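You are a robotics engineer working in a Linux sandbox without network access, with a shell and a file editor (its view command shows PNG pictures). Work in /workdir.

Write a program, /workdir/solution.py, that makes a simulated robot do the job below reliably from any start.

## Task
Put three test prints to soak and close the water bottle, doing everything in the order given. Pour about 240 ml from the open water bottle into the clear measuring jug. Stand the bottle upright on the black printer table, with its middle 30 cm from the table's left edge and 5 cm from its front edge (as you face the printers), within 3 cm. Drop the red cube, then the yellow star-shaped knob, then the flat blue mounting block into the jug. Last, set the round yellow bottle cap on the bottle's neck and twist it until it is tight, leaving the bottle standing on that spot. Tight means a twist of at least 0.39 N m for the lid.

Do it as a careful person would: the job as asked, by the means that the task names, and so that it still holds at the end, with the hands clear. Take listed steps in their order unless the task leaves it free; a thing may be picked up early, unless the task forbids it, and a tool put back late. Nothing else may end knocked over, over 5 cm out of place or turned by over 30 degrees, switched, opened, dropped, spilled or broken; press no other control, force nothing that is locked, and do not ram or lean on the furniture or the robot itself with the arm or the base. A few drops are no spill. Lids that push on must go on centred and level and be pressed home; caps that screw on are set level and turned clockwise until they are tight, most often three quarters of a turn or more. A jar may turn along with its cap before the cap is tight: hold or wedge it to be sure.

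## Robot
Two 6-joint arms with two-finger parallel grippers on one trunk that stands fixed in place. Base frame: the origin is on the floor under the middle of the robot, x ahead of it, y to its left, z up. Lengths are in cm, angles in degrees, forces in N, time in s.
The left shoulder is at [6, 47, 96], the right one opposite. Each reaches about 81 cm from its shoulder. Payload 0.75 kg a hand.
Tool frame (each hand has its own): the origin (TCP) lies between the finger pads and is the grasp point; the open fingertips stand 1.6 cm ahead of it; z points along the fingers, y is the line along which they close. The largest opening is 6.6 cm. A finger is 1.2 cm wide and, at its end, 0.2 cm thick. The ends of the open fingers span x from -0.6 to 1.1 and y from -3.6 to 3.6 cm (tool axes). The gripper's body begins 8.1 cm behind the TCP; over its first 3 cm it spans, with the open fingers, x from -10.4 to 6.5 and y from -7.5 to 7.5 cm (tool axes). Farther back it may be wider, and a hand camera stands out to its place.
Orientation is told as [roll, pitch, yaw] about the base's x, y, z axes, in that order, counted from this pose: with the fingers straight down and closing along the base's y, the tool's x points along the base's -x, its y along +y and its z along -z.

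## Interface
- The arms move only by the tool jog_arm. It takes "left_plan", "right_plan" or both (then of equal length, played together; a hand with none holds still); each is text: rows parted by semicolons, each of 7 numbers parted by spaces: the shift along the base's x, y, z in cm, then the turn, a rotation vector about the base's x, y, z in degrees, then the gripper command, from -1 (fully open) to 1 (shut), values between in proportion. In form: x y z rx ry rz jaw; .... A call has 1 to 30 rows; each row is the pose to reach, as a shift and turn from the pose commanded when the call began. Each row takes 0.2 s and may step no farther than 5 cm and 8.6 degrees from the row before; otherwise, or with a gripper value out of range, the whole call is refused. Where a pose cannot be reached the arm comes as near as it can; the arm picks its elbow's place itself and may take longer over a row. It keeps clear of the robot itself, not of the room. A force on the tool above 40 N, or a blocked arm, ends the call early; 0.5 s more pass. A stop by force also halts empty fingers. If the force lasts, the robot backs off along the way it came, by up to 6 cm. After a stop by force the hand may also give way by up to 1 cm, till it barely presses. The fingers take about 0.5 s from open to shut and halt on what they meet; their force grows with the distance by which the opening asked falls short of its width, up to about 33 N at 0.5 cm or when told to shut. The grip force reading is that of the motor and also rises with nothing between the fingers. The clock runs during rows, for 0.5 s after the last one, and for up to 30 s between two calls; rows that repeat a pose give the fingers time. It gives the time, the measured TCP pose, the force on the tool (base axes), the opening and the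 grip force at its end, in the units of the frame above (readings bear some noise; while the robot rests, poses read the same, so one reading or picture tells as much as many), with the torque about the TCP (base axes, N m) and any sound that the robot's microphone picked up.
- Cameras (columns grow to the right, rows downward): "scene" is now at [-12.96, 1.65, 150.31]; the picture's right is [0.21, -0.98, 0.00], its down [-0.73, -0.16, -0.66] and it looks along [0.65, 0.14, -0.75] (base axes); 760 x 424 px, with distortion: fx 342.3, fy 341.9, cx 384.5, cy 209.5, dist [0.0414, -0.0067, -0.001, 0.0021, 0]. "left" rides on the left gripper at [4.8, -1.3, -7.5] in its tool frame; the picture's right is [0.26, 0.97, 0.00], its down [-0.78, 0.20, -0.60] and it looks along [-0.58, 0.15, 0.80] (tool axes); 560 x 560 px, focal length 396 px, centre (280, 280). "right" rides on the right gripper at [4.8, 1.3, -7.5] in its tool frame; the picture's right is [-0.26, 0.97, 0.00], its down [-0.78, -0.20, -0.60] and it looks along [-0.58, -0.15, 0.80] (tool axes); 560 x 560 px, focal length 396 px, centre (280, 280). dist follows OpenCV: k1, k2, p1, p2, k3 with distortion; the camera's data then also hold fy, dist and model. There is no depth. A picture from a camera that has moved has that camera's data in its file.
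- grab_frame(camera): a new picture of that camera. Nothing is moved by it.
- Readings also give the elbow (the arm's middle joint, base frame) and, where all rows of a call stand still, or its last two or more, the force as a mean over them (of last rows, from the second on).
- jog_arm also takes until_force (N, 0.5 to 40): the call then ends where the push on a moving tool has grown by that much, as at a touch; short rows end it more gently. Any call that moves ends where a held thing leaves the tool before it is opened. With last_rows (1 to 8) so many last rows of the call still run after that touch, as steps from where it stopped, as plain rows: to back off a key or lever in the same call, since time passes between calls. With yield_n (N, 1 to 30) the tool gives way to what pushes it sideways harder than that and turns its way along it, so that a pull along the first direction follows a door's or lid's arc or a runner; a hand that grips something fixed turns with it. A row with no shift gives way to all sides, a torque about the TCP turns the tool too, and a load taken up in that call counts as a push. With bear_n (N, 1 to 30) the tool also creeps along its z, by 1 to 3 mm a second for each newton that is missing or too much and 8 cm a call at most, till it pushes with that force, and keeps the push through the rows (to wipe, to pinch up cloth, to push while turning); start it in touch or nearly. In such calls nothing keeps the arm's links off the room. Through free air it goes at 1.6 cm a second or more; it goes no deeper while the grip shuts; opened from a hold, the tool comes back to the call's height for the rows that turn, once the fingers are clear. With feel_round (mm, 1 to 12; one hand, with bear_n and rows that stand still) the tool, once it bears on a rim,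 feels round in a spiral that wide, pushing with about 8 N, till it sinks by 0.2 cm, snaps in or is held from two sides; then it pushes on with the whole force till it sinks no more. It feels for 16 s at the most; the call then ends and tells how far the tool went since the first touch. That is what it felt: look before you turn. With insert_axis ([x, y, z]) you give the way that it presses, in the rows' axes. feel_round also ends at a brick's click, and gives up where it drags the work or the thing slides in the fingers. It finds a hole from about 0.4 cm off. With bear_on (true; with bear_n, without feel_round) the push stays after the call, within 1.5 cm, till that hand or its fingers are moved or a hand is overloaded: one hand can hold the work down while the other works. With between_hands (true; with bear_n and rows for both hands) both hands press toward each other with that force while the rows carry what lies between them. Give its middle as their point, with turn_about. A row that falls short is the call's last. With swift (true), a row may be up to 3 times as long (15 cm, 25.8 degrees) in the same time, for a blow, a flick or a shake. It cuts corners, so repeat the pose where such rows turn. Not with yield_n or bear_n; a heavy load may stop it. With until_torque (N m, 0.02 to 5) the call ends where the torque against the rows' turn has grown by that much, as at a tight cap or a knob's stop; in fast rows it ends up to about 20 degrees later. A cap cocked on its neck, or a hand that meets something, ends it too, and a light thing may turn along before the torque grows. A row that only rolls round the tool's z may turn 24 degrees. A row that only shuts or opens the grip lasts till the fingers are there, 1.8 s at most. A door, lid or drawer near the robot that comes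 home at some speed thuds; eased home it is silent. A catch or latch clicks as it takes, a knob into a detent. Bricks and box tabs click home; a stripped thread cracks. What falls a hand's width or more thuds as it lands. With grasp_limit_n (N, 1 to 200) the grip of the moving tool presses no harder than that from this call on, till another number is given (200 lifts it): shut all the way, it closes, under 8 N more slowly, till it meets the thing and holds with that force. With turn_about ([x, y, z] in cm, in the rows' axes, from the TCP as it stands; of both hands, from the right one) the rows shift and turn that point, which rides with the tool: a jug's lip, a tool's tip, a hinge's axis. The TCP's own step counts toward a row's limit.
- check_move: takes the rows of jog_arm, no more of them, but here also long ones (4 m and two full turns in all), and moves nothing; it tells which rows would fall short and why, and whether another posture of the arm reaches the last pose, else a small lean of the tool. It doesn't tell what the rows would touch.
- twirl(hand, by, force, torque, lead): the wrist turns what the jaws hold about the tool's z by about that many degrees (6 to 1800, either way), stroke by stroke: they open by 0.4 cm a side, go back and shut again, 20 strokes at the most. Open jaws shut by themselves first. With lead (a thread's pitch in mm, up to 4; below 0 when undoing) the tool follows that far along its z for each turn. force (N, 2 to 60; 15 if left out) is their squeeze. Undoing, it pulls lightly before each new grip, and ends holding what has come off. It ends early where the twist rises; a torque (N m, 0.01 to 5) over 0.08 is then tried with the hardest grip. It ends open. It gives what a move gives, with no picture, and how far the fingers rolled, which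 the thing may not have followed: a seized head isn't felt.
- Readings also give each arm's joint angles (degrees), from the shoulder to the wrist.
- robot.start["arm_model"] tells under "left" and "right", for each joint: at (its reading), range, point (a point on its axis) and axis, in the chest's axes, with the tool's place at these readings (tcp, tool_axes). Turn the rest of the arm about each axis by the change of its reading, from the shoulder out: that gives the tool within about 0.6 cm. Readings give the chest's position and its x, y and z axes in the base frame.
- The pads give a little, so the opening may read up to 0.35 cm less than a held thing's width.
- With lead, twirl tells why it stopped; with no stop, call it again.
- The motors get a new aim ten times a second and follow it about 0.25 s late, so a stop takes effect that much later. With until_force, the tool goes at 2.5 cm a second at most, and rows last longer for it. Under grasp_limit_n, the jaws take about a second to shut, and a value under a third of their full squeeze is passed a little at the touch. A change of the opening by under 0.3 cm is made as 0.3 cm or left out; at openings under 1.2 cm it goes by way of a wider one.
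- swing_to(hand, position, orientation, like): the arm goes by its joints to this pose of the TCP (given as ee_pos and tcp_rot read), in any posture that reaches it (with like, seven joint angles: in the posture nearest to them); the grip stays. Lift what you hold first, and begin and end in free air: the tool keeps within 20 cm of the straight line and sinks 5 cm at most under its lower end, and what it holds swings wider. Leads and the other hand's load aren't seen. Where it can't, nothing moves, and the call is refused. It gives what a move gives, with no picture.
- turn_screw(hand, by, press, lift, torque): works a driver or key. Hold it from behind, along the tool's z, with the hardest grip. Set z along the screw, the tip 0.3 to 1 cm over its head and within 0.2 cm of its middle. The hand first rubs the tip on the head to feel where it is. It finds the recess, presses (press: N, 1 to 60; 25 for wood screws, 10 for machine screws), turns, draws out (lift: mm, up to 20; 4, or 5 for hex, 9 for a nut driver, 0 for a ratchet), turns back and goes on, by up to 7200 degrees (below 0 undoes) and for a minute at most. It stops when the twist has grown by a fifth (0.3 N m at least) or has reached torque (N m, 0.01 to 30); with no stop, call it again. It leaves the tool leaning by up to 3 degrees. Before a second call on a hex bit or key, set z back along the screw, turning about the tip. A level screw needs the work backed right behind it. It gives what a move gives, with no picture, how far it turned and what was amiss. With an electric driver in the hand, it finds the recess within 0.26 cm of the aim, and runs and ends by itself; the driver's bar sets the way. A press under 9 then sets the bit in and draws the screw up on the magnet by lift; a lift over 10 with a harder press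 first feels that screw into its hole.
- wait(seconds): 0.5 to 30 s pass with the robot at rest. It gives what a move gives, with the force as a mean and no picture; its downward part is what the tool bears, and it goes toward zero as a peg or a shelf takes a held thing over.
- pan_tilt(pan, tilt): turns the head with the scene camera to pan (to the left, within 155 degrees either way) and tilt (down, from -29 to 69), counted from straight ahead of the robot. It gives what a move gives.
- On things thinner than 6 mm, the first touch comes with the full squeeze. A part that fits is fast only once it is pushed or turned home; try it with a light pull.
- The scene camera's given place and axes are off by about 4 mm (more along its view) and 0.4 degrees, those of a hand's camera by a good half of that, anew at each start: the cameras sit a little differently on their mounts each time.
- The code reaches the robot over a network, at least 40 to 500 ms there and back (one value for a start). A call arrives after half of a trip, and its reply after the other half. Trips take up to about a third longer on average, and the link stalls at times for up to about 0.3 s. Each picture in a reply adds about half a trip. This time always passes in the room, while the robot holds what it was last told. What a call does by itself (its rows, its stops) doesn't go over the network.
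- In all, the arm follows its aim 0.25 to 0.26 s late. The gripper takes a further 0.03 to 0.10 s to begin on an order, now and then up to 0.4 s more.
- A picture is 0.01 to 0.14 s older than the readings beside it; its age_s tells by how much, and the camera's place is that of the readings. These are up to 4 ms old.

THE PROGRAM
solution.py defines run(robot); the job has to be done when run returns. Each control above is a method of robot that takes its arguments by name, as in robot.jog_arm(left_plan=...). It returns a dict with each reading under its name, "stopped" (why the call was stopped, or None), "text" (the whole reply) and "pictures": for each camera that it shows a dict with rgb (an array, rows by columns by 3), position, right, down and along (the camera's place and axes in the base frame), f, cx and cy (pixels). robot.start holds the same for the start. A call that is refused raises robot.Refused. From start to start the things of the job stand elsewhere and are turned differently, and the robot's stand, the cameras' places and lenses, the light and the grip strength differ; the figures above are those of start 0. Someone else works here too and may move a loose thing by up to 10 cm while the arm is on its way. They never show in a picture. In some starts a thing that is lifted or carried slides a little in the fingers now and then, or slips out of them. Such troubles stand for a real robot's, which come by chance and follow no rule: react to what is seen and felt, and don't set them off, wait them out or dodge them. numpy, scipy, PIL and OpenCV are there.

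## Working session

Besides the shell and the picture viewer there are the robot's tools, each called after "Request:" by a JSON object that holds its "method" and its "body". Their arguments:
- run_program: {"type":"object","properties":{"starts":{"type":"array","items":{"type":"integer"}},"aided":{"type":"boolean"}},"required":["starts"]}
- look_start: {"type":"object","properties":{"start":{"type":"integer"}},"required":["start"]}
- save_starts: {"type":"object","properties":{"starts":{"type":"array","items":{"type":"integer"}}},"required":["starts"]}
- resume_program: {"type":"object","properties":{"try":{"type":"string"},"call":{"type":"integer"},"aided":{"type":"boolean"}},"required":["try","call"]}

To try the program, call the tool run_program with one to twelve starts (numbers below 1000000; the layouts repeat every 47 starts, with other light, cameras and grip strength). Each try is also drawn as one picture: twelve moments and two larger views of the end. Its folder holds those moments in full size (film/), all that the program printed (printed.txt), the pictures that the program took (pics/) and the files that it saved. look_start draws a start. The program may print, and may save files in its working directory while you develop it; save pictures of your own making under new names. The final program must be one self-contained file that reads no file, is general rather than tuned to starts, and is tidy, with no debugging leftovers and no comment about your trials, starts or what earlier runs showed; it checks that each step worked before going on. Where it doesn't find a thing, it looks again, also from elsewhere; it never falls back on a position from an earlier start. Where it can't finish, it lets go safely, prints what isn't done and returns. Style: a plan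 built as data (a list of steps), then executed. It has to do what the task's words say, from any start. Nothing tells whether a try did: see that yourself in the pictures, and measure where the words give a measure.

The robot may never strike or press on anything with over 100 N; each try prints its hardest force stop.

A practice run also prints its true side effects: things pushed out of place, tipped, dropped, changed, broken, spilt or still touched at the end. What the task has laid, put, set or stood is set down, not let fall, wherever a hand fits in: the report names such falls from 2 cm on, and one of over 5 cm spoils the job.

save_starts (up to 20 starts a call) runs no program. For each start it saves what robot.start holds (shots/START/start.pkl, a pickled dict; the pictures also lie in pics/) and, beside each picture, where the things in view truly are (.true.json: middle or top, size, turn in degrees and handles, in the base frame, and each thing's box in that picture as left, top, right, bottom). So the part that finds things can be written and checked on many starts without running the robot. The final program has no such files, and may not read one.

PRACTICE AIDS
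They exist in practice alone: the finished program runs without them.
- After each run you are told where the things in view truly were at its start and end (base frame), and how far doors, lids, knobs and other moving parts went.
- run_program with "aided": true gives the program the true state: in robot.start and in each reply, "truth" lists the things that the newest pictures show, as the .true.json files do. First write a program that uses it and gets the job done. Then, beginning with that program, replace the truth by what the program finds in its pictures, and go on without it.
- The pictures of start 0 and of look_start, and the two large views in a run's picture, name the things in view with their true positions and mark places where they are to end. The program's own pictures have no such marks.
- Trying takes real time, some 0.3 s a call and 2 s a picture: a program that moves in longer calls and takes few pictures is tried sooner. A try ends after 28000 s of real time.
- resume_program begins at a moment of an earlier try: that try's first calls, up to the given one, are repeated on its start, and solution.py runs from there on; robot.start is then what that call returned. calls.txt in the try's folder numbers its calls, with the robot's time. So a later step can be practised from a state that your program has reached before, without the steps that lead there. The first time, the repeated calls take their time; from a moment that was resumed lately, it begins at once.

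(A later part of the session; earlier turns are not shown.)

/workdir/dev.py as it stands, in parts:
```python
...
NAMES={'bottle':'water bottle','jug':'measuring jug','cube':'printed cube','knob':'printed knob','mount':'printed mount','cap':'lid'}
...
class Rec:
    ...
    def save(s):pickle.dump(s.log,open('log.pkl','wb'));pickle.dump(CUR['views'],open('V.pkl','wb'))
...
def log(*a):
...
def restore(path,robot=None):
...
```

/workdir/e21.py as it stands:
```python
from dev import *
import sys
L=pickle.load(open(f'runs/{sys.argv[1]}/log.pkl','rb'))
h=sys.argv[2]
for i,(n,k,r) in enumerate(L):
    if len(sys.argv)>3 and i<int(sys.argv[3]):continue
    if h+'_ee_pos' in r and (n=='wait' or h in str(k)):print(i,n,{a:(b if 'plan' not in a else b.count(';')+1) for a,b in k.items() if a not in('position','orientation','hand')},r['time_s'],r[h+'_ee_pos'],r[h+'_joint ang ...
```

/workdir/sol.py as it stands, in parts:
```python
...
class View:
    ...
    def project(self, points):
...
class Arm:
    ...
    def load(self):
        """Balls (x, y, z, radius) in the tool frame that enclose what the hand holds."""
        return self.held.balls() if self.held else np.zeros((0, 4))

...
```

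```bash
cd /workdir; ls runs/040_start47 runs/040_start47/film; python3 - <<'P'
import pickle
for s in (47,56):
    L=pickle.load(open(f'runs/040_start{s}/log.pkl','rb'))
    last={}
    for i,(n,k,r) in enumerate(L):
        for t in r.get('truth',[]) or []:
            if 'scrap' in t['name']:
                key=t['name']
                c=tuple(t.get('centre',()))
                if c not in last.get(key,set()):
                    last.setdefault(key,set()).add(c);print(s,i,n,t)
P
```

```text
runs/040_start47:
V.pkl
calls.txt
film
film.png
log.pkl
o.txt
pics
printed.txt
solution.py
state140.pkl
state162.pkl
state184.pkl
state207.pkl
state230.pkl
state292.pkl
state296.pkl
state57.pkl
state82.pkl

runs/040_start47/film:
00_0s.png
01_30s.png
02_52s.png
03_95s.png
04_152s.png
05_188s.png
06_235s.png
07_317s.png
08_398s.png
09_467s.png
10_522s.png
11_523s.png
47 0 start {'name': 'filament scrap', 'centre': [47.7, -19.1, 76.2], 'size': [1.2, 0.6, 0.5], 'yaw': -70.0, 'tilt': 0, 'foot_top_z': [76.0, 76.5]}
47 0 start {'name': 'filament scrap', 'centre': [52.8, -2.0, 76.3], 'size': [1.8, 0.8, 0.6], 'yaw': -20.0, 'tilt': 0, 'foot_top_z': [76.0, 76.6]}
47 32 jog_arm {'name': 'filament scrap', 'centre': [55.2, -26.1, 76.5], 'size': [3.2, 1.2, 1.0], 'yaw': -10.0, 'tilt': 0, 'foot_top_z': [76.0, 77.0]}
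47 214 jog_arm {'name': 'filament scrap', 'centre': [47.6, -19.1, 76.2], 'size': [1.2, 0.6, 0.5], 'yaw': -70.0, 'tilt': 0, 'foot_top_z': [76.0, 76.5]}
47 216 jog_arm {'name': 'filament scrap', 'centre': [51.4, -21.0, 76.2], 'size': [1.2, 0.6, 0.5], 'yaw': -26.0, 'tilt': 0, 'foot_top_z': [76.0, 76.5]}
56 0 start {'name': 'filament scrap', 'centre': [42.7, -14.1, 76.2], 'size': [1.2, 0.6, 0.5], 'yaw': -70.0, 'tilt': 0, 'foot_top_z': [76.0, 76.5]}
56 0 start {'name': 'filament scrap', 'centre': [47.8, 3.1, 76.3], 'size': [1.8, 0.8, 0.6], 'yaw': -20.0, 'tilt': 0, 'foot_top_z': [76.0, 76.6]}
56 39 jog_arm {'name': 'filament scrap', 'centre': [50.2, -21.1, 76.5], 'size': [3.2, 1.2, 1.0], 'yaw': -10.0, 'tilt': 0, 'foot_top_z': [76.0, 77.0]}
56 314 jog_arm {'name': 'filament scrap', 'centre': [42.9, -14.7, 76.2], 'size': [1.2, 0.6, 0.5], 'yaw': 66.0, 'tilt': 0, 'foot_top_z': [76.0, 76.5]}
```

```bash
cd /workdir; cat e30.py; python3 e30.py | head -60; ls shots | wc -l
```

```text
from dev import *
import sys,json
# corner and things of all layouts
for s in range(47):
    T={}
    for c in['scene','left','right']:
        for t in json.load(open(f'/workdir/shots/{s}/pics/000_{c}.true.json'))['things']:T.setdefault(t['name'],t)
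    c=np.array(T['printer table']['top'])-[10,-17,0]
    print(s,c[:2].astype(int),*[f"{n[0]}{np.round([T[m]['centre'][0]-c[0],c[1]-T[m]['centre'][1]]).astype(int)}" if m in T else n[0]+'?' for n,m in NAMES.items()])
0 [30 20] b[10 22] j[7 8] c[ 6 18] k[14 30] m[14 38] c[ 3 24]
1 [30 20] b[13 21] j[8 7] c[ 4 18] k[13 30] m[14 38] c[ 3 24]
2 [30 20] b[13 23] j[7 6] c[ 3 17] k[14 31] m[14 38] c[ 3 24]
3 [30 15] b[14 21] j[7 6] c[ 4 18] k[13 30] m[14 38] c[ 3 24]
4 [25 25] b[14 24] j[8 5] c[ 8 15] k[14 31] m[14 38] c[ 3 24]
5 [30 20] b[10 22] j[7 8] c[ 2 18] k[14 31] m[14 38] c[ 3 24]
6 [30 15] b[14 24] j[7 6] c[ 2 18] k[13 32] m[14 38] c[ 3 24]
7 [30 15] b[10 22] j[7 5] c[ 4 18] k[14 31] m[14 38] c[ 3 24]
8 [30 20] b[13 22] j[8 7] c[ 4 18] k[13 30] m[14 37] c[ 3 24]
9 [25 25] b[12 20] j[7 7] c[ 2 17] k[15 30] m[14 38] c[ 3 24]
10 [25 15] b[13 22] j[7 7] c[ 6 18] k[13 30] m[14 38] c[ 3 24]
11 [25 25] b[10 22] j[8 5] c[ 6 18] k[13 30] m[14 38] c[ 3 24]
12 [30 25] b[11 20] j[7 6] c[ 2 18] k[14 31] m[14 38] c[ 3 24]
13 [35 20] b[15 19] j[6 8] c[ 6 18] k[15 30] m[14 38] c[ 3 24]
14 [30 20] b[12 20] j[8 7] c[ 4 18] k[16 31] m[14 38] c[ 3 24]
15 [30 20] b[14 21] j[6 6] c[ 3 18] k[14 31] m[14 38] c[ 3 24]
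16 [30 20] b[10 22] j[6 7] c[ 3 18] k[12 29] m[13 36] c[ 3 24]
17 [35 25] b[14 17] j[7 6] c[ 3 15] k[14 31] m[14 38] c[ 3 24]
18 [30 25] b[14 18] j[7 8] c[ 2 17] k[15 31] m[14 38] c[ 3 24]
19 [30 20] b[13 21] j[7 7] c[ 2 17] k[14 31] m[14 38] c[ 3 24]
20 [35 25] b[10 22] j[6 6] c[ 6 18] k[13 30] m[14 38] c[ 3 24]
21 [30 25] b[13 22] j[9 4] c[ 9 14] k[14 30] m[14 38] c[ 3 24]
22 [30 25] b[14 18] j[4 6] c[ 2 17] k[14 30] m[14 38] c[ 3 24]
23 [30 20] b[11 21] j[10  5] c[ 2 18] k[15 30] m[14 38] c[ 3 24]
24 [30 15] b[10 22] j[7 8] c[ 6 18] k[13 31] m[14 38] c[ 3 24]
25 [25 25] b[14 19] j[8 5] c[ 3 16] k[13 28] m[14 38] c[ 3 24]
26 [35 20] b[13 22] j[7 8] c[ 3 18] k[14 31] m[14 38] c[ 3 24]
27 [25 25] b[13 21] j[7 5] c[ 3 19] k[15 30] m[14 38] c[ 3 24]
28 [25 20] b[14 21] j[8 6] c[ 2 18] k[15 30] m[14 38] c[ 3 24]
29 [30 20] b[11 24] j[9 6] c[ 2 16] k[15 31] m[14 38] c[ 3 24]
30 [25 20] b[14 22] j[8 7] c[ 4 18] k[15 31] m[14 38] c[ 3 24]
31 [25 15] b[14 22] j[7 6] c[ 4 19] k[12 30] m[14 38] c[ 3 24]
32 [25 15] b[13 18] j[8 7] c[ 5 15] k[16 31] m[14 38] c[ 3 24]
33 [30 20] b[14 22] j[6 9] c[14 14] k[14 31] m[14 38] c[ 3 24]
34 [30 20] b[14 20] j[7 9] c[ 2 17] k[16 31] m[14 38] c[ 3 24]
35 [30 20] b[13 22] j[10  6] c[ 2 17] k[14 31] m[14 38] c[ 3 24]
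36 [25 25] b[13 20] j[7 8] c[ 6 19] k[15 30] m[14 38] c[ 3 24]
37 [30 20] b[14 23] j[6 7] c[ 6 16] k[14 31] m[14 38] c[ 3 24]
38 [30 25] b[13 20] j[6 7] c[ 3 17] k[14 31] m[14 38] c[ 3 24]
39 [30 20] b[10 22] j[9 6] c[ 3 18] k[12 30] m[14 38] c[ 3 24]
40 [35 25] b[11 20] j[4 7] c[ 2 19] k[13 30] m[14 37] c[ 3 24]
41 [30 15] b[13 18] j[5 6] c[ 5 17] k[14 31] m[14 38] c[ 3 24]
42 [25 25] b[10 22] j[7 7] c[ 3 18] k[12 30] m[14 38] c[ 3 24]
43 [30 25] b[10 22] j[6 6] c[ 3 19] k[13 30] m[14 37] c[ 3 24]
44 [30 20] b[14 18] j[5 8] c[ 5 18] k[15 31] m[14 38] c[ 3 24]
45 [30 15] b[10 22] j[6 6] c[ 5 16] k[13 29] m[14 38] c[ 3 24]
46 [30 15] b[10 22] j[8 6] c[ 6 18] k[15 30] m[14 38] c[ 3 24]
54
```

```bash
cd /workdir; for s in 57 58 67 71 81 92; do echo "=== $s"; grep -v '^view\|check \|slid\|floats\|found\|search\|support\|cap in hand\| at \|opening' runs/040_start$s/o.txt | cut -c1-150 | head -120; done
```

```text
=== 57
56 corner [24.6 15.1 75.94] 0.00
== done find the table and the things state 56 t 96.30
60 pick cap right [1.03 64.31 81.85 0. 1.8 0. 0. ] [-0.04 0.07 0. ] 0 0.96
76 down 19.00 45 [0.23 0.12 -0.01] [-2.9 -2.7 9.5]
79 lies [0.11 0.12 0. ] 0.95
== done make room around the bottle's spot state 80 t 150.90
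88 bottle 30 8 2.05 [-0.45 -0.37 0. ] 0.35
103 pour 10 19.30 0.84
119 tilt [80. 80.02 0. 240. ] [] [0.42 -1.15 20.47]
123 tilt [84.02 83.66 85.25 154.75] [368.15] [0.28 -1.1 19.84]
127 tilt [87.66 87.14 152.53 87.47] [368.15 354.29] [0.19 -1.12 19.33]
131 tilt [90.2 90.48 219.6 20.4 ] [368.15 354.29 345.52] [0.08 -1.1 18.81]
135 tilt [91.45 91.41 237.11 2.89] [368.15 354.29 345.52 343.51] [0.1 -1.12 18.83]
138 poured 237.11 239.07
== done pour the water into the jug state 139 t 250.70
153 stood 80 1.48 [0.05 -1.21 0.01] 1.36 [-6.8 -4.4 13.7]
== done stand the bottle on its spot state 162 t 283.50
166 pick cube right [4.49 12.48 50. 0. 1.8 0. 0. ] [0.03 0. 0. ] 1 0.97
173 drop 30 60 13.00 0.00 1.27
== done drop the red cube into the jug state 184 t 321.10
188 pick knob right [9.22 68.84 109.7 -3.5 1.8 0. 0. ] [0. 0. 0.] 0 1.00
197 drop 75 70 11.50 0.00 1.47
== done drop the yellow knob into the jug state 208 t 362.90
212 pick mount right [2.57 90. 85.81 4.91 1.8 0. 0. ] [0. -0. 0.] 0 0.99
222 drop 75 70 13.00 0.00 1.25
== done drop the blue mounting block into the jug state 234 t 404.50
243 bottle -65 14 2.01 [-0.25 0.27 0. ] 0.55
255 pick cap right [0.64 10. 90. 0. 1.8 0. 0. ] [-0.03 0. 0. ] 0 0.96
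272 top [0.15 -0.08 0. ] 0.64
278 hook [-0.08 -0.15 -0.32] ([-0.2 -0.1 11.3] 27 1 87.00 -135.00)
279 hook [0.14 0.02 -0.03] ([0.1 -0.1 10.7] 1 1 83.00 -141.00)
280 hook [0.16 0.35 0.12] ([0. 0. 10.6] 0 0 84.00 -141.00)
287 top [-0.16 0.51 0. ] 0.95
292 gripped [0.09 0.01 0.1 ] 2.99 ([0. 0.1 10.6] 0 0 83.00 -141.00)
STOP 294 jog_arm stopped in row 18 (right hand): the torque grew by the amount asked; the commanded pose is now the measured one
294 twisted 253.75 True -0.47 2.99 ([0. 0. 10.3] 0 0 -170.00 -141.00)
295 twisted 254.44 False 0.37 2.99 ([0. 0. 10.3] 0 0 -171.00 -141.00)
296 twisted 257.81 False 0.56 2.99 ([0. 0. 10.3] 0 0 -173.00 -141.00)
297 twisted 261.88 False 0.55 2.99 ([0. 0. 10.3] 0 0 -176.00 -141.00)
298 twisted 265.94 False 0.60 2.99 ([-0.1 0. 10.3] 0 0 -178.00 -142.00)
299 twisted 269.70 False 0.68 2.99 ([-0.1 -0.1 10.3] 0 0 180.00 -143.00)
== done screw the cap on tight state 308 t 524.80
309 top [-0.95 0.32 0. ] 0.59
309 off spot [-1.02 -0.51 0. ]
== done leave the bottle on its spot state 312 t 524.80
all steps are done
=== 58
56 corner [24.4 24.6 76.01] 0.00
== done find the table and the things state 56 t 94.70
60 pick cap right [5.3 89.08 46.3 0. 1.8 0. 0. ] [0.1 0.21 0. ] 0 0.96
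73 down 7.00 29 [0.06 0.04 -0. ] [-5.6 -11.9 11.2]
76 lies [-0.08 0.01 0. ] 0.97
MOVED 77 jog_arm printed knob (37.80 -5.40 77.30) (45.60 -7.50 77.30) 0
81 pick cap right [2.18 26.66 60. 0. 1.8 0. 0. ] [-0.02 0. 0. ] 0 0.96
94 down 19.00 45 [0.14 0.06 0.01] [-8.8 -8.1 10.5]
97 lies [0.31 0.1 0. ] 0.96
== done make room around the bottle's spot state 98 t 186.30
106 bottle 20 14 2.79 [-0.53 -0.12 0. ] 0.47
120 pour 35 20.10 1.40
136 tilt [80. 79.23 0. 240. ] [] [0.55 -0.73 20.23]
140 tilt [83.23 82.69 0. 240. ] [] [0.4 -0.8 19.41]
144 tilt [86.69 86.73 72.37 167.63] [283.67] [0.2 -0.9 18.54]
148 tilt [90.73 90.68 165.81 74.19] [283.67 287.58] [0.06 -1.02 17.68]
152 tilt [93.71 93.86 215.72 24.28] [283.67 287.58 275.39] [-0.05 -1.19 17.08]
156 tilt [95.49 95.31 244.93 -4.93] [283.67 287.58 275.39 282.99] [-0.09 -1.31 16.81]
159 poured 244.93 244.93
== done pour the water into the jug state 160 t 293.40
trouble: the knob is not seen where it was
210 stood 20 1.08 [0.31 -1.47 -0.02] 0.92 [-4.2 -10.3 11.9]
== done stand the bottle on its spot state 219 t 378.40
223 pick cube left [2.35 -0.35 60.36 0. 1.8 0. 0. ] [-0.12 0. 0. ] 0 0.97
231 drop 30 80 11.50 0.00 1.33
== done drop the red cube into the jug state 242 t 414.20
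246 pick knob right [5.03 23.04 65.7 0. 1.8 0. 0. ] [0.1 -0.15 0. ] -1 0.89
254 drop 60 40 16.00 0.00 2.10
== done drop the yellow knob into the jug state 266 t 454.90
270 pick mount right [2.45 -90.47 93.17 -3.12 1.8 0. 0. ] [-0.07 0. 0. ] 0 0.99
277 drop 255 140 16.00 0.00 2.31
== done drop the blue mounting block into the jug state 288 t 491.90
297 bottle -70 8 2.02 [-0.38 0.39 0. ] 0.40
308 pick cap right [0.72 10. 90. 0. 1.8 0. 0. ] [-0. 0.07 0. ] 0 0.95
321 top [0. 0.14 0. ] 0.63
327 hook [-0.09 -0.18 -0.1 ] ([-0.2 -0.3 11.6] 28 0 26.00 -90.00)
328 hook [0.01 0.01 -0.18] ([0. 0.1 10.6] 0 0 29.00 -90.00)
329 hook [0.08 0.22 0.07] ([0. 0. 10.6] 0 0 29.00 -90.00)
336 top [-0.14 0.3 0. ] 0.96
341 gripped [0.1 -0.05 -0.23] 3.03 ([0. 0. 10.6] 0 0 30.00 -90.00)
STOP 343 jog_arm stopped in row 19 (right hand): the torque grew by the amount asked; the commanded pose is now the measured one
343 twisted 255.02 True -0.45 3.03 ([-0.1 0. 10.3] 0 0 137.00 -90.00)
344 twisted 255.69 False 0.40 3.03 ([-0.1 0. 10.3] 0 0 137.00 -90.00)
345 twisted 260.28 False 0.32 3.00 ([0. 0. 10.3] 0 0 136.00 -90.00)
346 twisted 263.67 False 0.40 3.00 ([0. 0. 10.3] 0 0 135.00 -90.00)
347 twisted 267.15 False 0.51 3.00 ([0. -0.1 10.3] 0 0 133.00 -90.00)
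348 twisted 271.45 False 0.57 3.00 ([0. 0. 10.3] 0 0 131.00 -90.00)
349 twisted 275.10 False 0.67 3.00 ([0. -0.1 10.3] 0 0 129.00 -90.00)
== done screw the cap on tight state 358 t 606.60
359 top [-0.99 0.5 0. ] 0.53
359 off spot [-1.04 -0.61 0. ]
== done leave the bottle on its spot state 362 t 606.60
all steps are done
=== 67
57 corner [35. 24.7 76. ] 0.00
== done find the table and the things state 57 t 99.40
61 pick cap right [2.29 164.26 115.5 0. 1.8 0. 0. ] [0.06 0.15 0. ] 0 0.97
78 down 19.00 45 [0.11 0.22 -0.02] [3.5 1.9 6.6]
81 lies [0.15 0.18 0. ] 0.93
== done make room around the bottle's spot state 82 t 161.30
90 bottle 20 8 3.48 [-0.53 0. 0. ] 0.33
105 pour 15 19.30 0.89
121 tilt [80. 79.62 16.1 240. ] [] [0.38 -0.83 20.06]
125 tilt [83.62 83.71 94.49 145.51] [376.05] [0.18 -0.76 19.18]
129 tilt [87.71 87.81 179.16 60.84] [376.05 365.6 ] [0.03 -0.74 18.35]
133 tilt [89.92 89.62 217.66 22.34] [376.05 365.6 362.47] [-0.02 -0.73 18.03]
137 tilt [90.64 90.92 246.89 -6.89] [376.05 365.6 362.47 363.47] [-0.11 -0.73 17.75]
140 poured 246.89 244.93
== done pour the water into the jug state 141 t 262.70
154 stood 20 1.97 [-0.87 -0.89 0.03] 0.76 [-6.4 -8.9 9.5]
== done stand the bottle on its spot state 163 t 292.20
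168 pick cube left [5.16 -165.78 140. 0. 1.8 0. 0. ] [0.04 0. 0. ] 1 0.89
175 drop 225 100 11.50 0.00 1.34
== done drop the red cube into the jug state 186 t 333.90
190 pick knob right [4.5 95.16 47.1 -1.03 1.8 0. 0. ] [0.07 0.09 0. ] -1 0.92
198 drop 60 40 14.50 0.00 2.02
== done drop the yellow knob into the jug state 209 t 376.40
213 pick mount right [3.43 90. 90.09 3.4 1.8 0. -0.46] [0. 0. 0.] 0 1.00
226 drop 75 30 16.00 0.00 1.57
== done drop the blue mounting block into the jug state 238 t 422.60
245 bottle -40 8 3.48 [-0.4 0.09 0. ] 0.40
255 pick cap right [0.89 10. 90. 0. 1.8 0. 0. ] [0.02 0. 0. ] 0 0.96
270 top [0.07 0.14 0. ] 0.52
277 hook [0.08 -0.35 -0.06] ([-0.1 -0.4 11.7] 28 0 114.00 -89.00)
278 hook [-0.35 0.2 -0.22] ([0.1 0. 10.6] 0 0 112.00 -91.00)
279 hook [0.19 0.16 0.03] ([0. 0. 10.6] 0 0 111.00 -91.00)
286 top [-0.23 -0.05 0. ] 0.93
292 gripped [-0.05 -0.01 -0.01] 3.00 ([0. 0.1 10.6] 1 0 111.00 -91.00)
STOP 294 jog_arm stopped in row 21 (right hand): the torque grew by the amount asked; the commanded pose is now the measured one
294 twisted 271.86 True -0.43 3.00 ([-0.1 0. 10.3] 1 1 -162.00 -92.00)
295 twisted 272.51 False 0.45 3.00 ([-0.1 0. 10.3] 1 1 -162.00 -91.00)
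296 twisted 275.72 False 0.71 3.00 ([-0.1 0. 10.3] 1 1 -165.00 -92.00)
== done screw the cap on tight state 303 t 539.90
304 top [-0.6 -0.03 0. ] 0.55
304 off spot [-1.76 -0.97 0. ]
== done leave the bottle on its spot state 307 t 539.90
all steps are done
=== 71
56 corner [29.7 14.9 75.96] 0.00
== done find the table and the things state 56 t 94.70
60 pick cap right [2.36 24.43 57.93 0. 1.8 0. 0. ] [-0. 0.03 0. ] 0 0.99
74 down 20.50 45 [0.01 -0.07 -0.04] [-14.4 -8. 11.3]
77 lies [0.07 -0.18 0. ] 0.96
== done make room around the bottle's spot state 78 t 149.50
86 bottle 20 8 2.71 [-0.54 -0.08 0. ] 0.37
100 pour 10 19.30 0.86
116 tilt [80. 79.54 0. 240. ] [] [0.37 -1.07 20.22]
120 tilt [83.54 83.21 59.55 180.45] [352.68] [0.32 -0.99 19.48]
124 tilt [87.21 87.3 139.31 100.69] [352.68 337.35] [0.17 -1. 18.71]
128 tilt [90.88 90.83 213.78 26.22] [352.68 337.35 332.29] [0.02 -0.98 18.07]
132 tilt [92.09 92.45 248.85 -8.85] [352.68 337.35 332.29 334.47] [0.14 -0.97 17.8 ]
135 poured 248.85 248.85
== done pour the water into the jug state 136 t 249.60
139 label not recognised
144 label not recognised
147 label not recognised
149 stood 15 1.50 [0.39 -1.37 0.15] 1.23 [-1.3 -8.7 13.1]
== done stand the bottle on its spot state 158 t 278.00
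163 pick cube right [13.72 -150.28 138.32 0.08 1.8 0.33 0. ] [0.07 -0.05 0. ] -1 0.95
171 drop 195 120 13.00 0.00 1.24
== done drop the red cube into the jug state 182 t 326.20
186 pick knob right [3.8 98.8 48.09 -0.42 1.8 0. 0. ] [-0.07 0.04 0. ] 0 0.91
195 drop 105 60 11.50 0.00 1.20
== done drop the yellow knob into the jug state 207 t 369.60
211 pick mount right [2.09 90. 85.5 3.22 1.8 0.01 0. ] [-0.08 0.02 0. ] 0 0.99
219 drop 105 70 13.00 0.00 1.21
== done drop the blue mounting block into the jug state 231 t 409.30
238 bottle -45 8 2.51 [-0.58 0.2 0. ] 0.43
249 pick cap right [3.87 0. 90. 0. 1.8 0. 0. ] [-0.02 -0.02 0. ] 0 0.96
269 top [-0.15 0.15 0. ] 0.59
279 hook [-0.08 -0.27 -0.21] ([-0.1 -0.5 11.5] 27 0 57.00 -96.00)
280 hook [0.11 0.01 -0.02] ([0.3 0.1 10.8] 0 1 56.00 -96.00)
281 hook [0.1 0.29 0.04] ([0.1 -0.1 10.6] 0 0 56.00 -96.00)
288 top [-0.03 0.15 0. ] 0.94
294 gripped [0.02 0.03 -0.11] 3.01 ([0.1 0. 10.6] 0 0 57.00 -96.00)
STOP 296 jog_arm stopped in row 18 (right hand): the torque grew by the amount asked; the commanded pose is now the measured one
296 twisted 253.01 True -0.44 3.01 ([0.1 -0.1 10.3] 1 1 163.00 -96.00)
297 twisted 253.62 False 0.46 3.01 ([0.1 0. 10.3] 0 1 162.00 -96.00)
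298 twisted 256.84 False 0.61 3.01 ([0.1 -0.1 10.3] 0 0 159.00 -96.00)
== done screw the cap on tight state 305 t 530.60
306 top [-1.02 0.24 0. ] 0.66
306 off spot [-1.01 -1.02 0. ]
== done leave the bottle on its spot state 309 t 530.60
all steps are done
=== 81
57 corner [30. 19.7 76.02] 0.00
== done find the table and the things state 57 t 99.20
61 pick cap right [1.42 48.62 75.48 0. 1.8 0. 0. ] [0.07 0. 0. ] 0 0.96
73 down 19.00 45 [0.04 0.08 -0. ] [-12.9 -6.2 9. ]
76 lies [0.1 0.19 0. ] 0.96
== done make room around the bottle's spot state 77 t 150.10
85 bottle 40 8 2.09 [-0.51 -0.34 0. ] 0.39
100 pour 25 19.30 0.93
116 tilt [80. 80.25 41.35 198.65] [399.92] [0.55 -0.96 20.28]
120 tilt [84.25 84.18 124.28 115.72] [399.92 395.06] [0.29 -0.89 19.33]
124 tilt [88.17 88.46 211.85 26.3 ] [399.92 395.06 383.21] [0.19 -0.87 18.51]
128 tilt [89.61 89.64 241.02 -1.02] [399.92 395.06 383.21 385.28] [0.22 -0.9 18.28]
131 poured 241.02 241.02
== done pour the water into the jug state 132 t 245.40
135 label not recognised
140 label not recognised
143 label not recognised
145 stood 20 1.50 [0.58 -1.32 0.44] 1.83 [-3.1 -6.4 13.7]
== done stand the bottle on its spot state 154 t 275.20
160 pick cube right [12.59 -127.93 154.05 -0.27 1.8 0.04 -0.29] [0.01 0. 0. ] 0 0.99
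167 drop 210 120 13.00 0.00 1.59
MOVED 168 jog_arm measuring jug (36.80 11.30 83.20) (37.80 12.00 83.20) 0
== done drop the red cube into the jug state 180 t 332.60
184 pick knob right [6.6 -37.42 90.45 0. 1.8 0. 0. ] [0. 0. 0.] 0 0.96
193 drop 60 70 11.50 0.00 1.38
trouble: the jug is not seen where it was
223 drop 45 60 13.00 0.00 1.66
== done drop the yellow knob into the jug state 234 t 429.90
MOVED 236 jog_arm printed mount (44.00 -18.00 77.00) (45.50 -12.30 77.00) 0
238 pick mount right [2.65 87.37 87.67 5.19 1.8 0.01 0. ] [1.26 1.56 0. ] -3 0.07
trouble: the mount is not where it was
302 pick mount right [7.06 80.95 55.28 0. 1.69 -0.5 0. ] [0. 0.05 0. ] 0 0.95
311 drop 210 120 13.00 0.00 1.49
== done drop the blue mounting block into the jug state 324 t 592.70
331 bottle -45 8 2.60 [-0.26 0.18 0. ] 0.56
343 pick cap right [0.75 10. 90. 0. 1.8 0. 0. ] [0.07 -0.04 0. ] 0 0.96
356 top [0. 0.07 0. ] 0.63
360 hook [-0.06 -0.03 -0.12] ([-0.2 -0.1 11.5] 28 1 87.00 -91.00)
361 hook [0.06 -0.04 -0.1 ] ([0.3 0.2 10.7] 2 2 83.00 -95.00)
362 hook [0.1 0.17 0.13] ([0.2 0.1 10.6] 1 1 84.00 -94.00)
369 top [-0.16 0.24 0. ] 0.94
374 gripped [0.09 0.03 -0.12] 2.99 ([0. 0.1 10.6] 1 1 84.00 -94.00)
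STOP 376 jog_arm stopped in row 19 (right hand): the torque grew by the amount asked; the commanded pose is now the measured one
376 twisted 258.62 True -0.51 2.99 ([0.1 0.1 10.3] 0 1 -174.00 -94.00)
377 twisted 259.27 False 0.39 2.99 ([0.1 0.1 10.3] 0 1 -175.00 -94.00)
378 twisted 262.41 False 0.62 2.99 ([0. 0.1 10.3] 0 0 -178.00 -95.00)
== done screw the cap on tight state 385 t 704.00
386 top [-1.21 0.35 0. ] 0.46
386 off spot [-1.26 -0.63 0. ]
== done leave the bottle on its spot state 389 t 704.00
all steps are done
=== 92
57 corner [29.5 15.3 76. ] 0.00
== done find the table and the things state 57 t 100.50
61 pick cap right [2.31 24.43 58.26 0. 1.8 0. 0. ] [0.03 0.05 0. ] 0 0.99
74 down 20.50 45 [0.06 -0.05 0.26] [-4.4 -1.8 12.8]
77 lies [0.16 -0.03 0. ] 0.95
== done make room around the bottle's spot state 78 t 153.90
86 bottle 20 8 2.70 [-0.46 -0.14 0. ] 0.43
101 pour 10 20.10 1.58
117 tilt [80. 80.02 0. 240. ] [] [0.31 -1.13 21.54]
121 tilt [84.02 83.79 37.73 202.27] [317.6] [0.14 -1.14 20.83]
125 tilt [87.79 87.61 120.54 119.46] [317.6 311.54] [0.03 -1.06 20.21]
129 tilt [91.61 91.71 192.57 38.64] [317.6 311.54 292.75] [-0.12 -1.13 19.49]
133 tilt [93.75 93.82 225.42 14.58] [317.6 311.54 292.75 285.7 ] [-0.06 -1.17 19.21]
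137 tilt [94.78 94.31 233.21 6.79] [317.6 311.54 292.75 285.7 285.77] [-0.17 -1.15 19.19]
141 tilt [94.77 95.14 250.81 -10.81] [317.6 311.54 292.75 285.7 285.77 291.31] [-0.11 -1.19 19.08]
144 poured 250.81 250.81
== done pour the water into the jug state 145 t 274.80
158 stood 20 1.22 [0.77 -0.44 -0.01] 0.75 [-5.3 -5.7 13.2]
== done stand the bottle on its spot state 167 t 305.80
172 pick cube right [12.9 -124.66 129.25 19.48 1.8 0.29 0. ] [-0.03 0. 0. ] 1 0.98
181 drop 225 110 11.50 0.00 1.33
== done drop the red cube into the jug state 193 t 357.30
197 pick knob right [14.22 -73.31 134.69 3.55 1.8 0. 0. ] [0.03 -0.03 0. ] -1 0.96
204 drop 210 110 10.00 0.00 1.23
== done drop the yellow knob into the jug state 217 t 408.10
221 pick mount right [0.94 90. 89.72 0.53 1.8 0. 0. ] [-0.08 -0.01 0. ] 0 0.99
229 drop 60 70 13.00 0.00 1.23
== done drop the blue mounting block into the jug state 240 t 446.40
247 bottle -50 8 2.43 [-0.31 0.28 0. ] 0.45
258 pick cap right [4.75 0. 90. 0. 1.8 0. 0. ] [-0.07 0. 0. ] 0 0.96
271 top [-0.05 0.14 0. ] 0.57
278 hook [-0.14 -0.11 -0.32] ([-0.1 -0.2 11.4] 27 1 59.00 -90.00)
279 hook [-0.01 0.14 -0.09] ([0.3 0.1 10.7] 2 2 57.00 -96.00)
280 hook [0.09 0.12 0.13] ([0.2 0.2 10.6] 1 1 57.00 -95.00)
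287 top [-0.27 0.15 0. ] 0.93
295 gripped [-0. -0.04 -0.1 ] 2.98 ([0. 0. 10.6] 0 0 56.00 -97.00)
STOP 297 jog_arm stopped in row 19 (right hand): the torque grew by the amount asked; the commanded pose is now the measured one
297 twisted 257.99 True -0.46 2.98 ([0. -0.1 10.3] 1 1 157.00 -98.00)
298 twisted 258.60 False 0.36 2.98 ([0. -0.1 10.3] 1 1 156.00 -98.00)
299 twisted 262.41 False 0.50 2.98 ([0. -0.1 10.3] 1 1 152.00 -101.00)
300 twisted 265.71 False 0.66 2.98 ([0. -0.1 10.3] 1 1 150.00 -101.00)
== done screw the cap on tight state 307 t 567.10
308 top [-1.13 0.75 0. ] 0.56
308 off spot [-0.73 0.56 0. ]
== done leave the bottle on its spot state 311 t 567.10
all steps are done
```

```bash
cd /workdir; python3 e21.py 040_start56 right 254 | head -14 | cut -c1-260; python3 - <<'P'
from dev import *
L=pickle.load(open('runs/040_start56/log.pkl','rb'))
print(L[262][2]['text'][:700])
J=restore('040_start56/state189.pkl')
arm=J.right
n,k,r=L[262]
rows=np.array([[float(x) for x in row.split()] for row in k['right_plan'].split(';')])
print(rows[:14])
P
python3 e21.py 040_start81 right 165 | head -6 | cut -c1-260; ls runs/040_start56/pics | tail -50 | tr '\n' ' '
```

```text
255 jog_arm {'right_plan': 6} 477.9 [45.4, -5.9, 79.13] [52.6, 39.9, 0.0, 93.7, -60.7, 21.3, 80.8] 6.58 [-10.6, -11.3, 7.1] 
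256 wait {'seconds': 0.5} 479.1 [45.54, -5.86, 79.1] [52.6, 40.0, 0.0, 93.6, -61.6, 21.2, 81.6] 6.58 [-8.4, -10.9, 6.0] 
257 jog_arm {'right_plan': 6} 480.9 [45.52, -5.96, 77.85] [52.5, 41.7, 0.0, 93.3, -64.1, 20.9, 84.3] 6.58 [-10.2, -11.3, 7.9] 
258 wait {'seconds': 0.5} 482.1 [45.55, -5.94, 77.86] [52.5, 41.7, 0.0, 93.2, -64.1, 20.9, 84.3] 6.58 [-8.2, -10.0, 6.2] 
259 jog_arm {'right_plan': 4, 'grasp_limit_n': 200} 483.9 [45.62, -5.88, 77.93] [52.5, 41.8, 0.0, 93.0, -63.8, 21.0, 84.3] 4.5 [-6.4, -8.7, 5.4] 
260 jog_arm {'right_plan': 5} 485.6 [45.49, -6.08, 78.94] [52.6, 40.2, 0.0, 93.5, -60.6, 22.0, 81.1] 4.5 [9.9, 11.7, -10.7] 
261 jog_arm {'right_plan': 8} 487.8 [44.19, -6.48, 82.77] [53.7, 33.8, 0.0, 96.8, -55.9, 24.3, 75.8] 4.5 [10.7, 13.4, -9.0] 
262 jog_arm {'right_plan': 26} 490.8 [44.34, -2.07, 84.67] [57.4, 37.6, 0.0, 85.7, -49.9, 32.1, 70.5] 4.21 [6.0, 11.5, -1.2] stopped in row 12 (right hand): the force on the tool passed its limit at 40 N (the readings are from after the stop); the commanded po
263 wait {'seconds': 0.5} 492.0 [44.38, -2.15, 84.64] [57.4, 37.6, 0.0, 85.8, -50.3, 32.0, 70.8] 4.21 [6.1, 9.3, -0.2] 
264 jog_arm {'right_plan': 11} 494.8 [42.67, -3.44, 86.75] [58.2, 33.6, 0.0, 86.5, -41.5, 38.5, 61.7] 4.18 [12.3, 15.9, -27.5] 
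265 wait {'seconds': 0.5} 496.0 [42.67, -3.42, 86.79] [58.3, 33.5, 0.0, 86.5, -41.5, 38.6, 61.9] 4.18 [12.5, 17.8, -26.6] 
271 wait {'seconds': 0.5} 510.0 [42.82, -2.64, 91.13] [58.7, 29.4, 0.0, 86.2, -42.1, 38.7, 62.0] 4.16 [0.2, 1.9, -5.7] 
274 wait {'seconds': 0.5} 514.4 [42.89, -2.6, 91.33] [58.6, 29.3, 0.0, 86.1, -42.2, 38.6, 62.0] 4.16 [1.8, 3.8, -5.6] 
277 wait {'seconds': 0.5} 519.2 [42.92, -2.55, 91.5] [58.6, 29.2, 0.0, 86.0, -42.2, 38.6, 61.9] 4.16 [2.0, 4.5, -4.4] 
time_s: 490.8
left_ee_pos: [19.49, 35.85, 112.41]
left_tcp_rot: [-3.6, -10.1, -26.6]
left_contact_force: [0.5, 0.0, -0.1]
left_wrist_torque: [-0.02, -0.06, -0.02]
left_width: 6.6
left_finger_force: 0.0
left_joint angles: [37.7, -40.0, 0.0, 112.1, 1.7, 97.3, 11.0]
left_elbow: [-5.7, 56.0, 122.8]
right_ee_pos: [44.34, -2.07, 84.67]
right_tcp_rot: [-4.4, -41.2, 26.1]
right_contact_force: [6.0, 11.5, -1.2]
right_wrist_torque: [-0.21, 0.06, -0.22]
right_width: 4.21
right_finger_force: 31.4
right_joint angles: [57.4, 37.6, 0.0, 85.7, -49.9, 32.1, 70.5]
right_elbow: [18.4, -27.6, 116.09]
right joints allow a turn about the tool's z of: [100.0, -240.0]
chest position: [-0.01, -0.0, 96.0]
chest axes:
[[ 0.22  0.57  0.58  0.58 -0.58  0.13  1.  ]
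 [ 0.02  0.82 -0.81 -0.76  0.08  0.39  1.  ]
 [-0.01  1.61 -0.27 -0.59 -0.48  0.79  1.  ]
 [-0.06  2.4   0.28 -0.41 -1.03  1.18  1.  ]
 [-0.13  3.19  0.83 -0.23 -1.56  1.58  1.  ]
 [-0.23  3.96  1.39 -0.04 -2.06  1.98  1.  ]
 [-0.35  4.74  1.96  0.16 -2.54  2.38  1.  ]
 [-0.5   5.5   2.52  0.35 -2.99  2.78  1.  ]
 [-0.68  6.25  3.09  0.56 -3.42  3.19  1.  ]
 [-0.87  7.    3.66  0.77 -3.83  3.61  1.  ]
 [-1.1   7.74  4.23  0.98 -4.22  4.03  1.  ]
 [-1.34  8.47  4.8   1.19 -4.59  4.45  1.  ]
 [-1.61  9.19  5.38  1.41 -4.93  4.88  1.  ]
 [-1.9   9.9   5.95  1.64 -5.26  5.32  1.  ]]
165 jog_arm {'right_plan': 4, 'grasp_limit_n': 200} 304.1 [32.64, 2.85, 77.95] [66.9, 44.3, 0.0, 108.3, -156.4, 38.1, -11.1] 2.94 [-3.8, -8.0, 7.9] 
166 jog_arm {'right_plan': 5} 305.7 [32.48, 2.5, 78.82] [66.8, 42.2, 0.0, 109.5, -155.9, 36.6, -11.8] 2.94 [4.6, 11.5, -13.6] 
167 jog_arm {'right_plan': 7} 307.7 [31.32, 1.1, 82.33] [67.9, 35.1, 0.0, 115.4, -153.3, 36.8, -13.5] 2.89 [5.8, 13.3, -13.5] 
168 jog_arm {'right_plan': 30} 314.5 [39.37, 3.6, 106.04] [70.4, 31.6, 0.0, 60.8, -53.2, 64.6, -94.1] 2.89 [-0.3, -5.4, -9.4] 
169 jog_arm {'right_plan': 7} 316.6 [34.88, 9.02, 95.5] [68.2, 44.0, 0.0, 47.0, -19.2, 66.6, -137.1] 2.89 [-11.2, -27.8, -4.2] 
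173 jog_arm {'right_plan': 9} 319.7 [36.3, 10.48, 89.6] [67.2, 50.7, 0.0, 45.7, -18.9, 60.5, -136.2] 2.89 [-7.9, -17.2, 2.5] 
399_left.json 399_left.png 402_left.json 402_left.png 407_right.json 407_right.png 411_right.json 411_right.png 414_right.json 414_right.png 417_right.json 417_right.png 420_right.json 420_right.png 423_right.json 423_right.png 426_right.json 426_right.png 428_scene.json 428_scene.png 429_left.json 429_left.png 430_right.json 430_right.png 436_left.json 436_left.png 437_scene.json 437_scene.png 438_left.json 438_left.png 439_right.json 439_right.png 447_right.json 447_right.png 457_right.json 457_right.png 461_right.json 461_right.png 462_right.json 462_right.png 476_right.json 476_right.png 501_scene.json 501_scene.png 502_scene.json 502_scene.png 503_left.json 503_left.png 504_right.json 504_right.png Traceback (most recent call last):
  File "/workdir/e21.py", line 7, in <module>
    if h+'_ee_pos' in r and (n=='wait' or h in str(k)):print(i,n,{a:(b if 'plan' not in a else b.count(';')+1) for a,b in k.items() if a not in('position','orientation','hand')},r['time_s'],r[h+'_ee_pos'],r[h+'_joint angles'],r[h+'_width'],r[h+'_contact_force'],r.get('stopped') or '')
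                                                       ~~~~~^^^^^^^^^^^^^^^^^^^^^^^^^^^^^^^^^^^^^^^^^^^^^^^^^^^^^^^^^^^^^^^^^^^^^^^^^^^^^^^^^^^^^^^^^^^^^^^^^^^^^^^^^^^^^^^^^^^^^^^^^^^^^^^^^^^^^^^^^^^^^^^^^^^^^^^^^^^^^^^^^^^^^^^^^^^^^^^^^^^^^^^^^^^^^^^^^^^^^^^^^^^^^^^^^^^^^^^^^^^^^^^^^
BrokenPipeError: [Errno 32] Broken pipe
```

```bash
cd /workdir; cat mont.py; python3 - <<'P'
from dev import *
V=pickle.load(open('runs/040_start56/V.pkl','rb'))
print([(i,v.name,v.n) for i,v in enumerate(V) if 190<v.n<300])
from PIL import Image
sel=[v for v in V if v.n in (193,254)]+[v for v in V if 194<v.n<250 and v.name=='left'][:4]
ims=[v.rgb for v in sel]
while len(ims)<6:ims.append(np.zeros_like(ims[0]))
Image.fromarray(np.vstack([np.hstack(ims[:3]),np.hstack(ims[3:6])])).save('v/a.png')
P
```

```text
import sys,cv2,numpy as np
def mont(files,cols,out,scale=1,crop=None):
    ims=[]
    for f in files:
        im=cv2.imread(f) if isinstance(f,str) else f
        if crop: im=im[crop[1]:crop[3],crop[0]:crop[2]]
        im=cv2.resize(im,None,fx=scale,fy=scale,interpolation=cv2.INTER_CUBIC if scale>1 else cv2.INTER_AREA)
        ims.append(im)
    h=max(i.shape[0] for i in ims);w=max(i.shape[1] for i in ims)
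    rows=(len(ims)+cols-1)//cols
    M=np.zeros((rows*h,cols*w,3),np.uint8)
    for k,im in enumerate(ims):
        M[k//cols*h:k//cols*h+im.shape[0],k%cols*w:k%cols*w+im.shape[1]]=im
    cv2.imwrite(out,M)
if __name__=='__main__':
    mont(sys.argv[4:],int(sys.argv[1]),sys.argv[3],float(sys.argv[2]))
[(51, 'right', 193), (52, 'left', 205), (53, 'left', 208), (54, 'left', 211), (55, 'left', 214), (56, 'left', 217), (57, 'left', 220), (58, 'left', 223), (59, 'left', 226), (60, 'right', 231), (61, 'right', 234), (62, 'right', 237), (63, 'right', 240), (64, 'right', 243), (65, 'right', 246), (66, 'right', 249), (67, 'right', 254), (68, 'left', 272), (69, 'left', 275), (70, 'left', 278), (71, 'left', 281), (72, 'left', 284), (73, 'left', 287), (74, 'left', 290), (75, 'left', 293), (76, 'scene', 296), (77, 'left', 297), (78, 'right', 298)]
```

View /workdir/v/a.png

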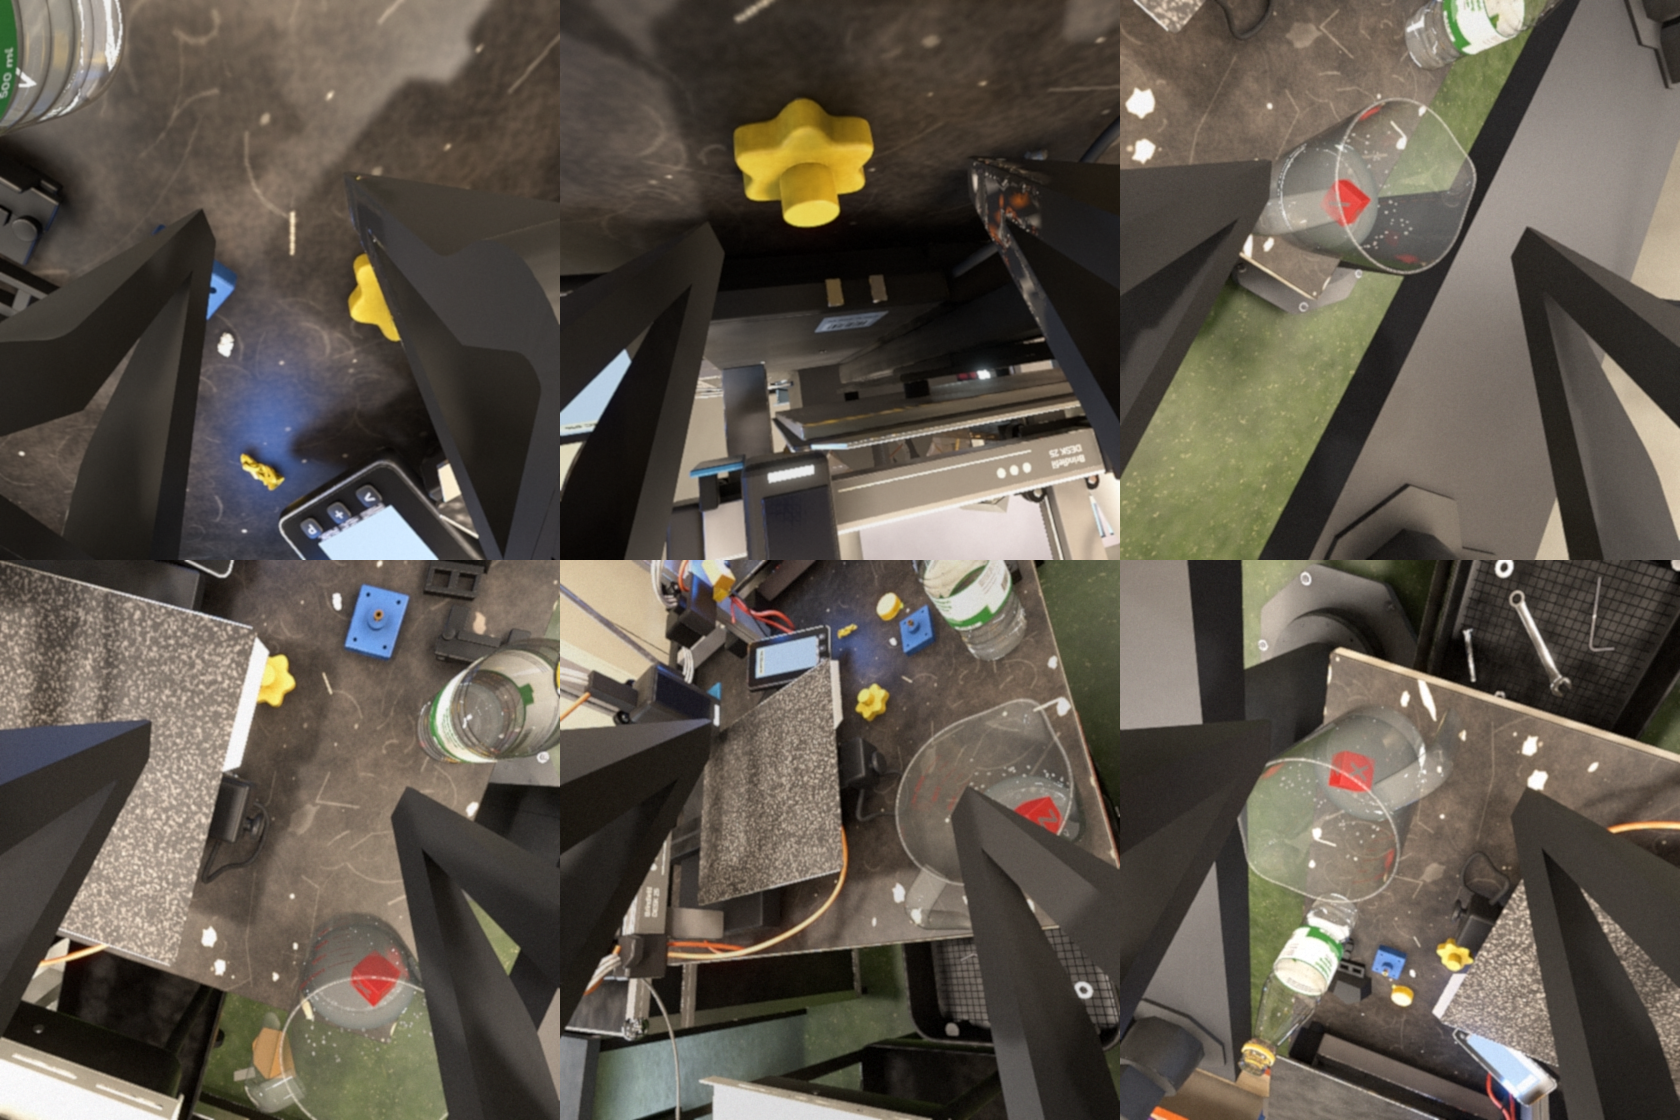

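```bash
cd /workdir; python3 - <<'P'
from dev import *
import json
V=pickle.load(open('runs/040_start56/V.pkl','rb'))
from PIL import Image
c=np.array([24.9,25.3,76.03])
v=V[67];print(v.place-c)
im=(255*(v.rgb/255.)**0.5).astype(np.uint8)
im=cv2.resize(im,None,fx=2,fy=2,interpolation=cv2.INTER_CUBIC)
for x in range(18,36,2):
    pts=v.project(c+np.array([[x,-y,0] for y in np.arange(16,42,1.)]))*2
    cv2.polylines(im,[pts.astype(np.int32)],False,(0,255,0),1);cv2.putText(im,str(x),tuple(pts[20].astype(int)),0,.5,(255,0,0),2)
for y in range(20,42,4):
    pts=v.project(c+np.array([[x,-y,0] for x in np.arange(18,36,1.)]))*2
    cv2.polylines(im,[pts.astype(np.int32)],False,(0,255,255),1);cv2.putText(im,str(y),tuple(pts[1].astype(int)),0,.5,(255,0,255),2)
for z in (7,8,9,10):
    pts=v.project(c+np.array([[21.3,-y,z] for y in np.arange(20,34,1.)]))*2
    cv2.polylines(im,[pts.astype(np.int32)],False,(255,255,0),1);cv2.putText(im,str(z),tuple(pts[10].astype(int)),0,.5,(255,0,255),2)
Image.fromarray(im).save('v/a.png')
names={}
for s in range(47):
  for cam in ('scene','left','right'):
    T=json.load(open(f'shots/{s}/pics/000_{cam}.true.json'))['things']
    top=[t for t in json.load(open(f'shots/{s}/pics/000_scene.true.json'))['things'] if t['name']=='printer table'][0]['top']
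    cc=np.array(top)-[10,-17,0]
    for t in T:
        if 'centre' in t:
            p=np.array(t['centre'])-cc
            names.setdefault((t['name'],tuple(t.get('size',())),),set()).add((round(p[0],1),round(-p[1],1),round(p[2],1),t.get('yaw')))
for k,s in sorted(names.items()):
    if k[0] not in NAMES.values():print(k,len(s),sorted(s)[:3])
P
```

```text
[ 10.34 -33.33   8.21]
('belt tension knob', ()) 1 [(np.float64(18.7), np.float64(19.0), np.float64(5.6), None)]
('blue mount brass insert', ()) 5 [(np.float64(13.0), np.float64(36.0), np.float64(2.3), None), (np.float64(13.5), np.float64(36.8), np.float64(2.3), None), (np.float64(14.0), np.float64(36.7), np.float64(2.3), None)]
('camera light button', ()) 1 [(np.float64(35.1), np.float64(56.4), np.float64(15.8), None)]
('data cable', ()) 1 [(np.float64(21.8), np.float64(17.8), np.float64(2.5), None)]
('filament scrap', (1.2, 0.6, 0.5)) 1 [(np.float64(17.7), np.float64(39.1), np.float64(0.2), -70.0)]
('filament scrap', (1.8, 0.8, 0.6)) 2 [(np.float64(22.8), np.float64(21.9), np.float64(0.3), -20.0), (np.float64(22.8), np.float64(22.0), np.float64(0.3), -20.0)]
('filament tube', ()) 3 [(np.float64(43.8), np.float64(11.5), np.float64(33.6), None), (np.float64(44.0), np.float64(11.4), np.float64(33.9), None), (np.float64(44.1), np.float64(11.6), np.float64(33.3), None)]
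('large printer print key', ()) 1 [(np.float64(2.9), np.float64(66.0), np.float64(5.1), None)]
('motor cable', ()) 1 [(np.float64(32.9), np.float64(4.9), np.float64(6.9), None)]
('printed bracket', (7.2, 4.5, 2.0)) 1 [(np.float64(5.1), np.float64(38.8), np.float64(1.0), 2.0)]
('printed fan cover', (9.6, 7.4, 2.7)) 1 [(np.float64(9.3), np.float64(46.3), np.float64(1.3), -85.0)]
('small build plate', (25.8, 27.0, 0.1)) 1 [(np.float64(33.9), np.float64(19.8), np.float64(9.4), -90.0)]
('small printer heat key', ()) 1 [(np.float64(27.4), np.float64(41.8), np.float64(3.6), None)]
('small printer park key', ()) 1 [(np.float64(27.3), np.float64(43.9), np.float64(3.6), None)]
('small printer print key', ()) 1 [(np.float64(27.5), np.float64(39.7), np.float64(3.6), None)]
```

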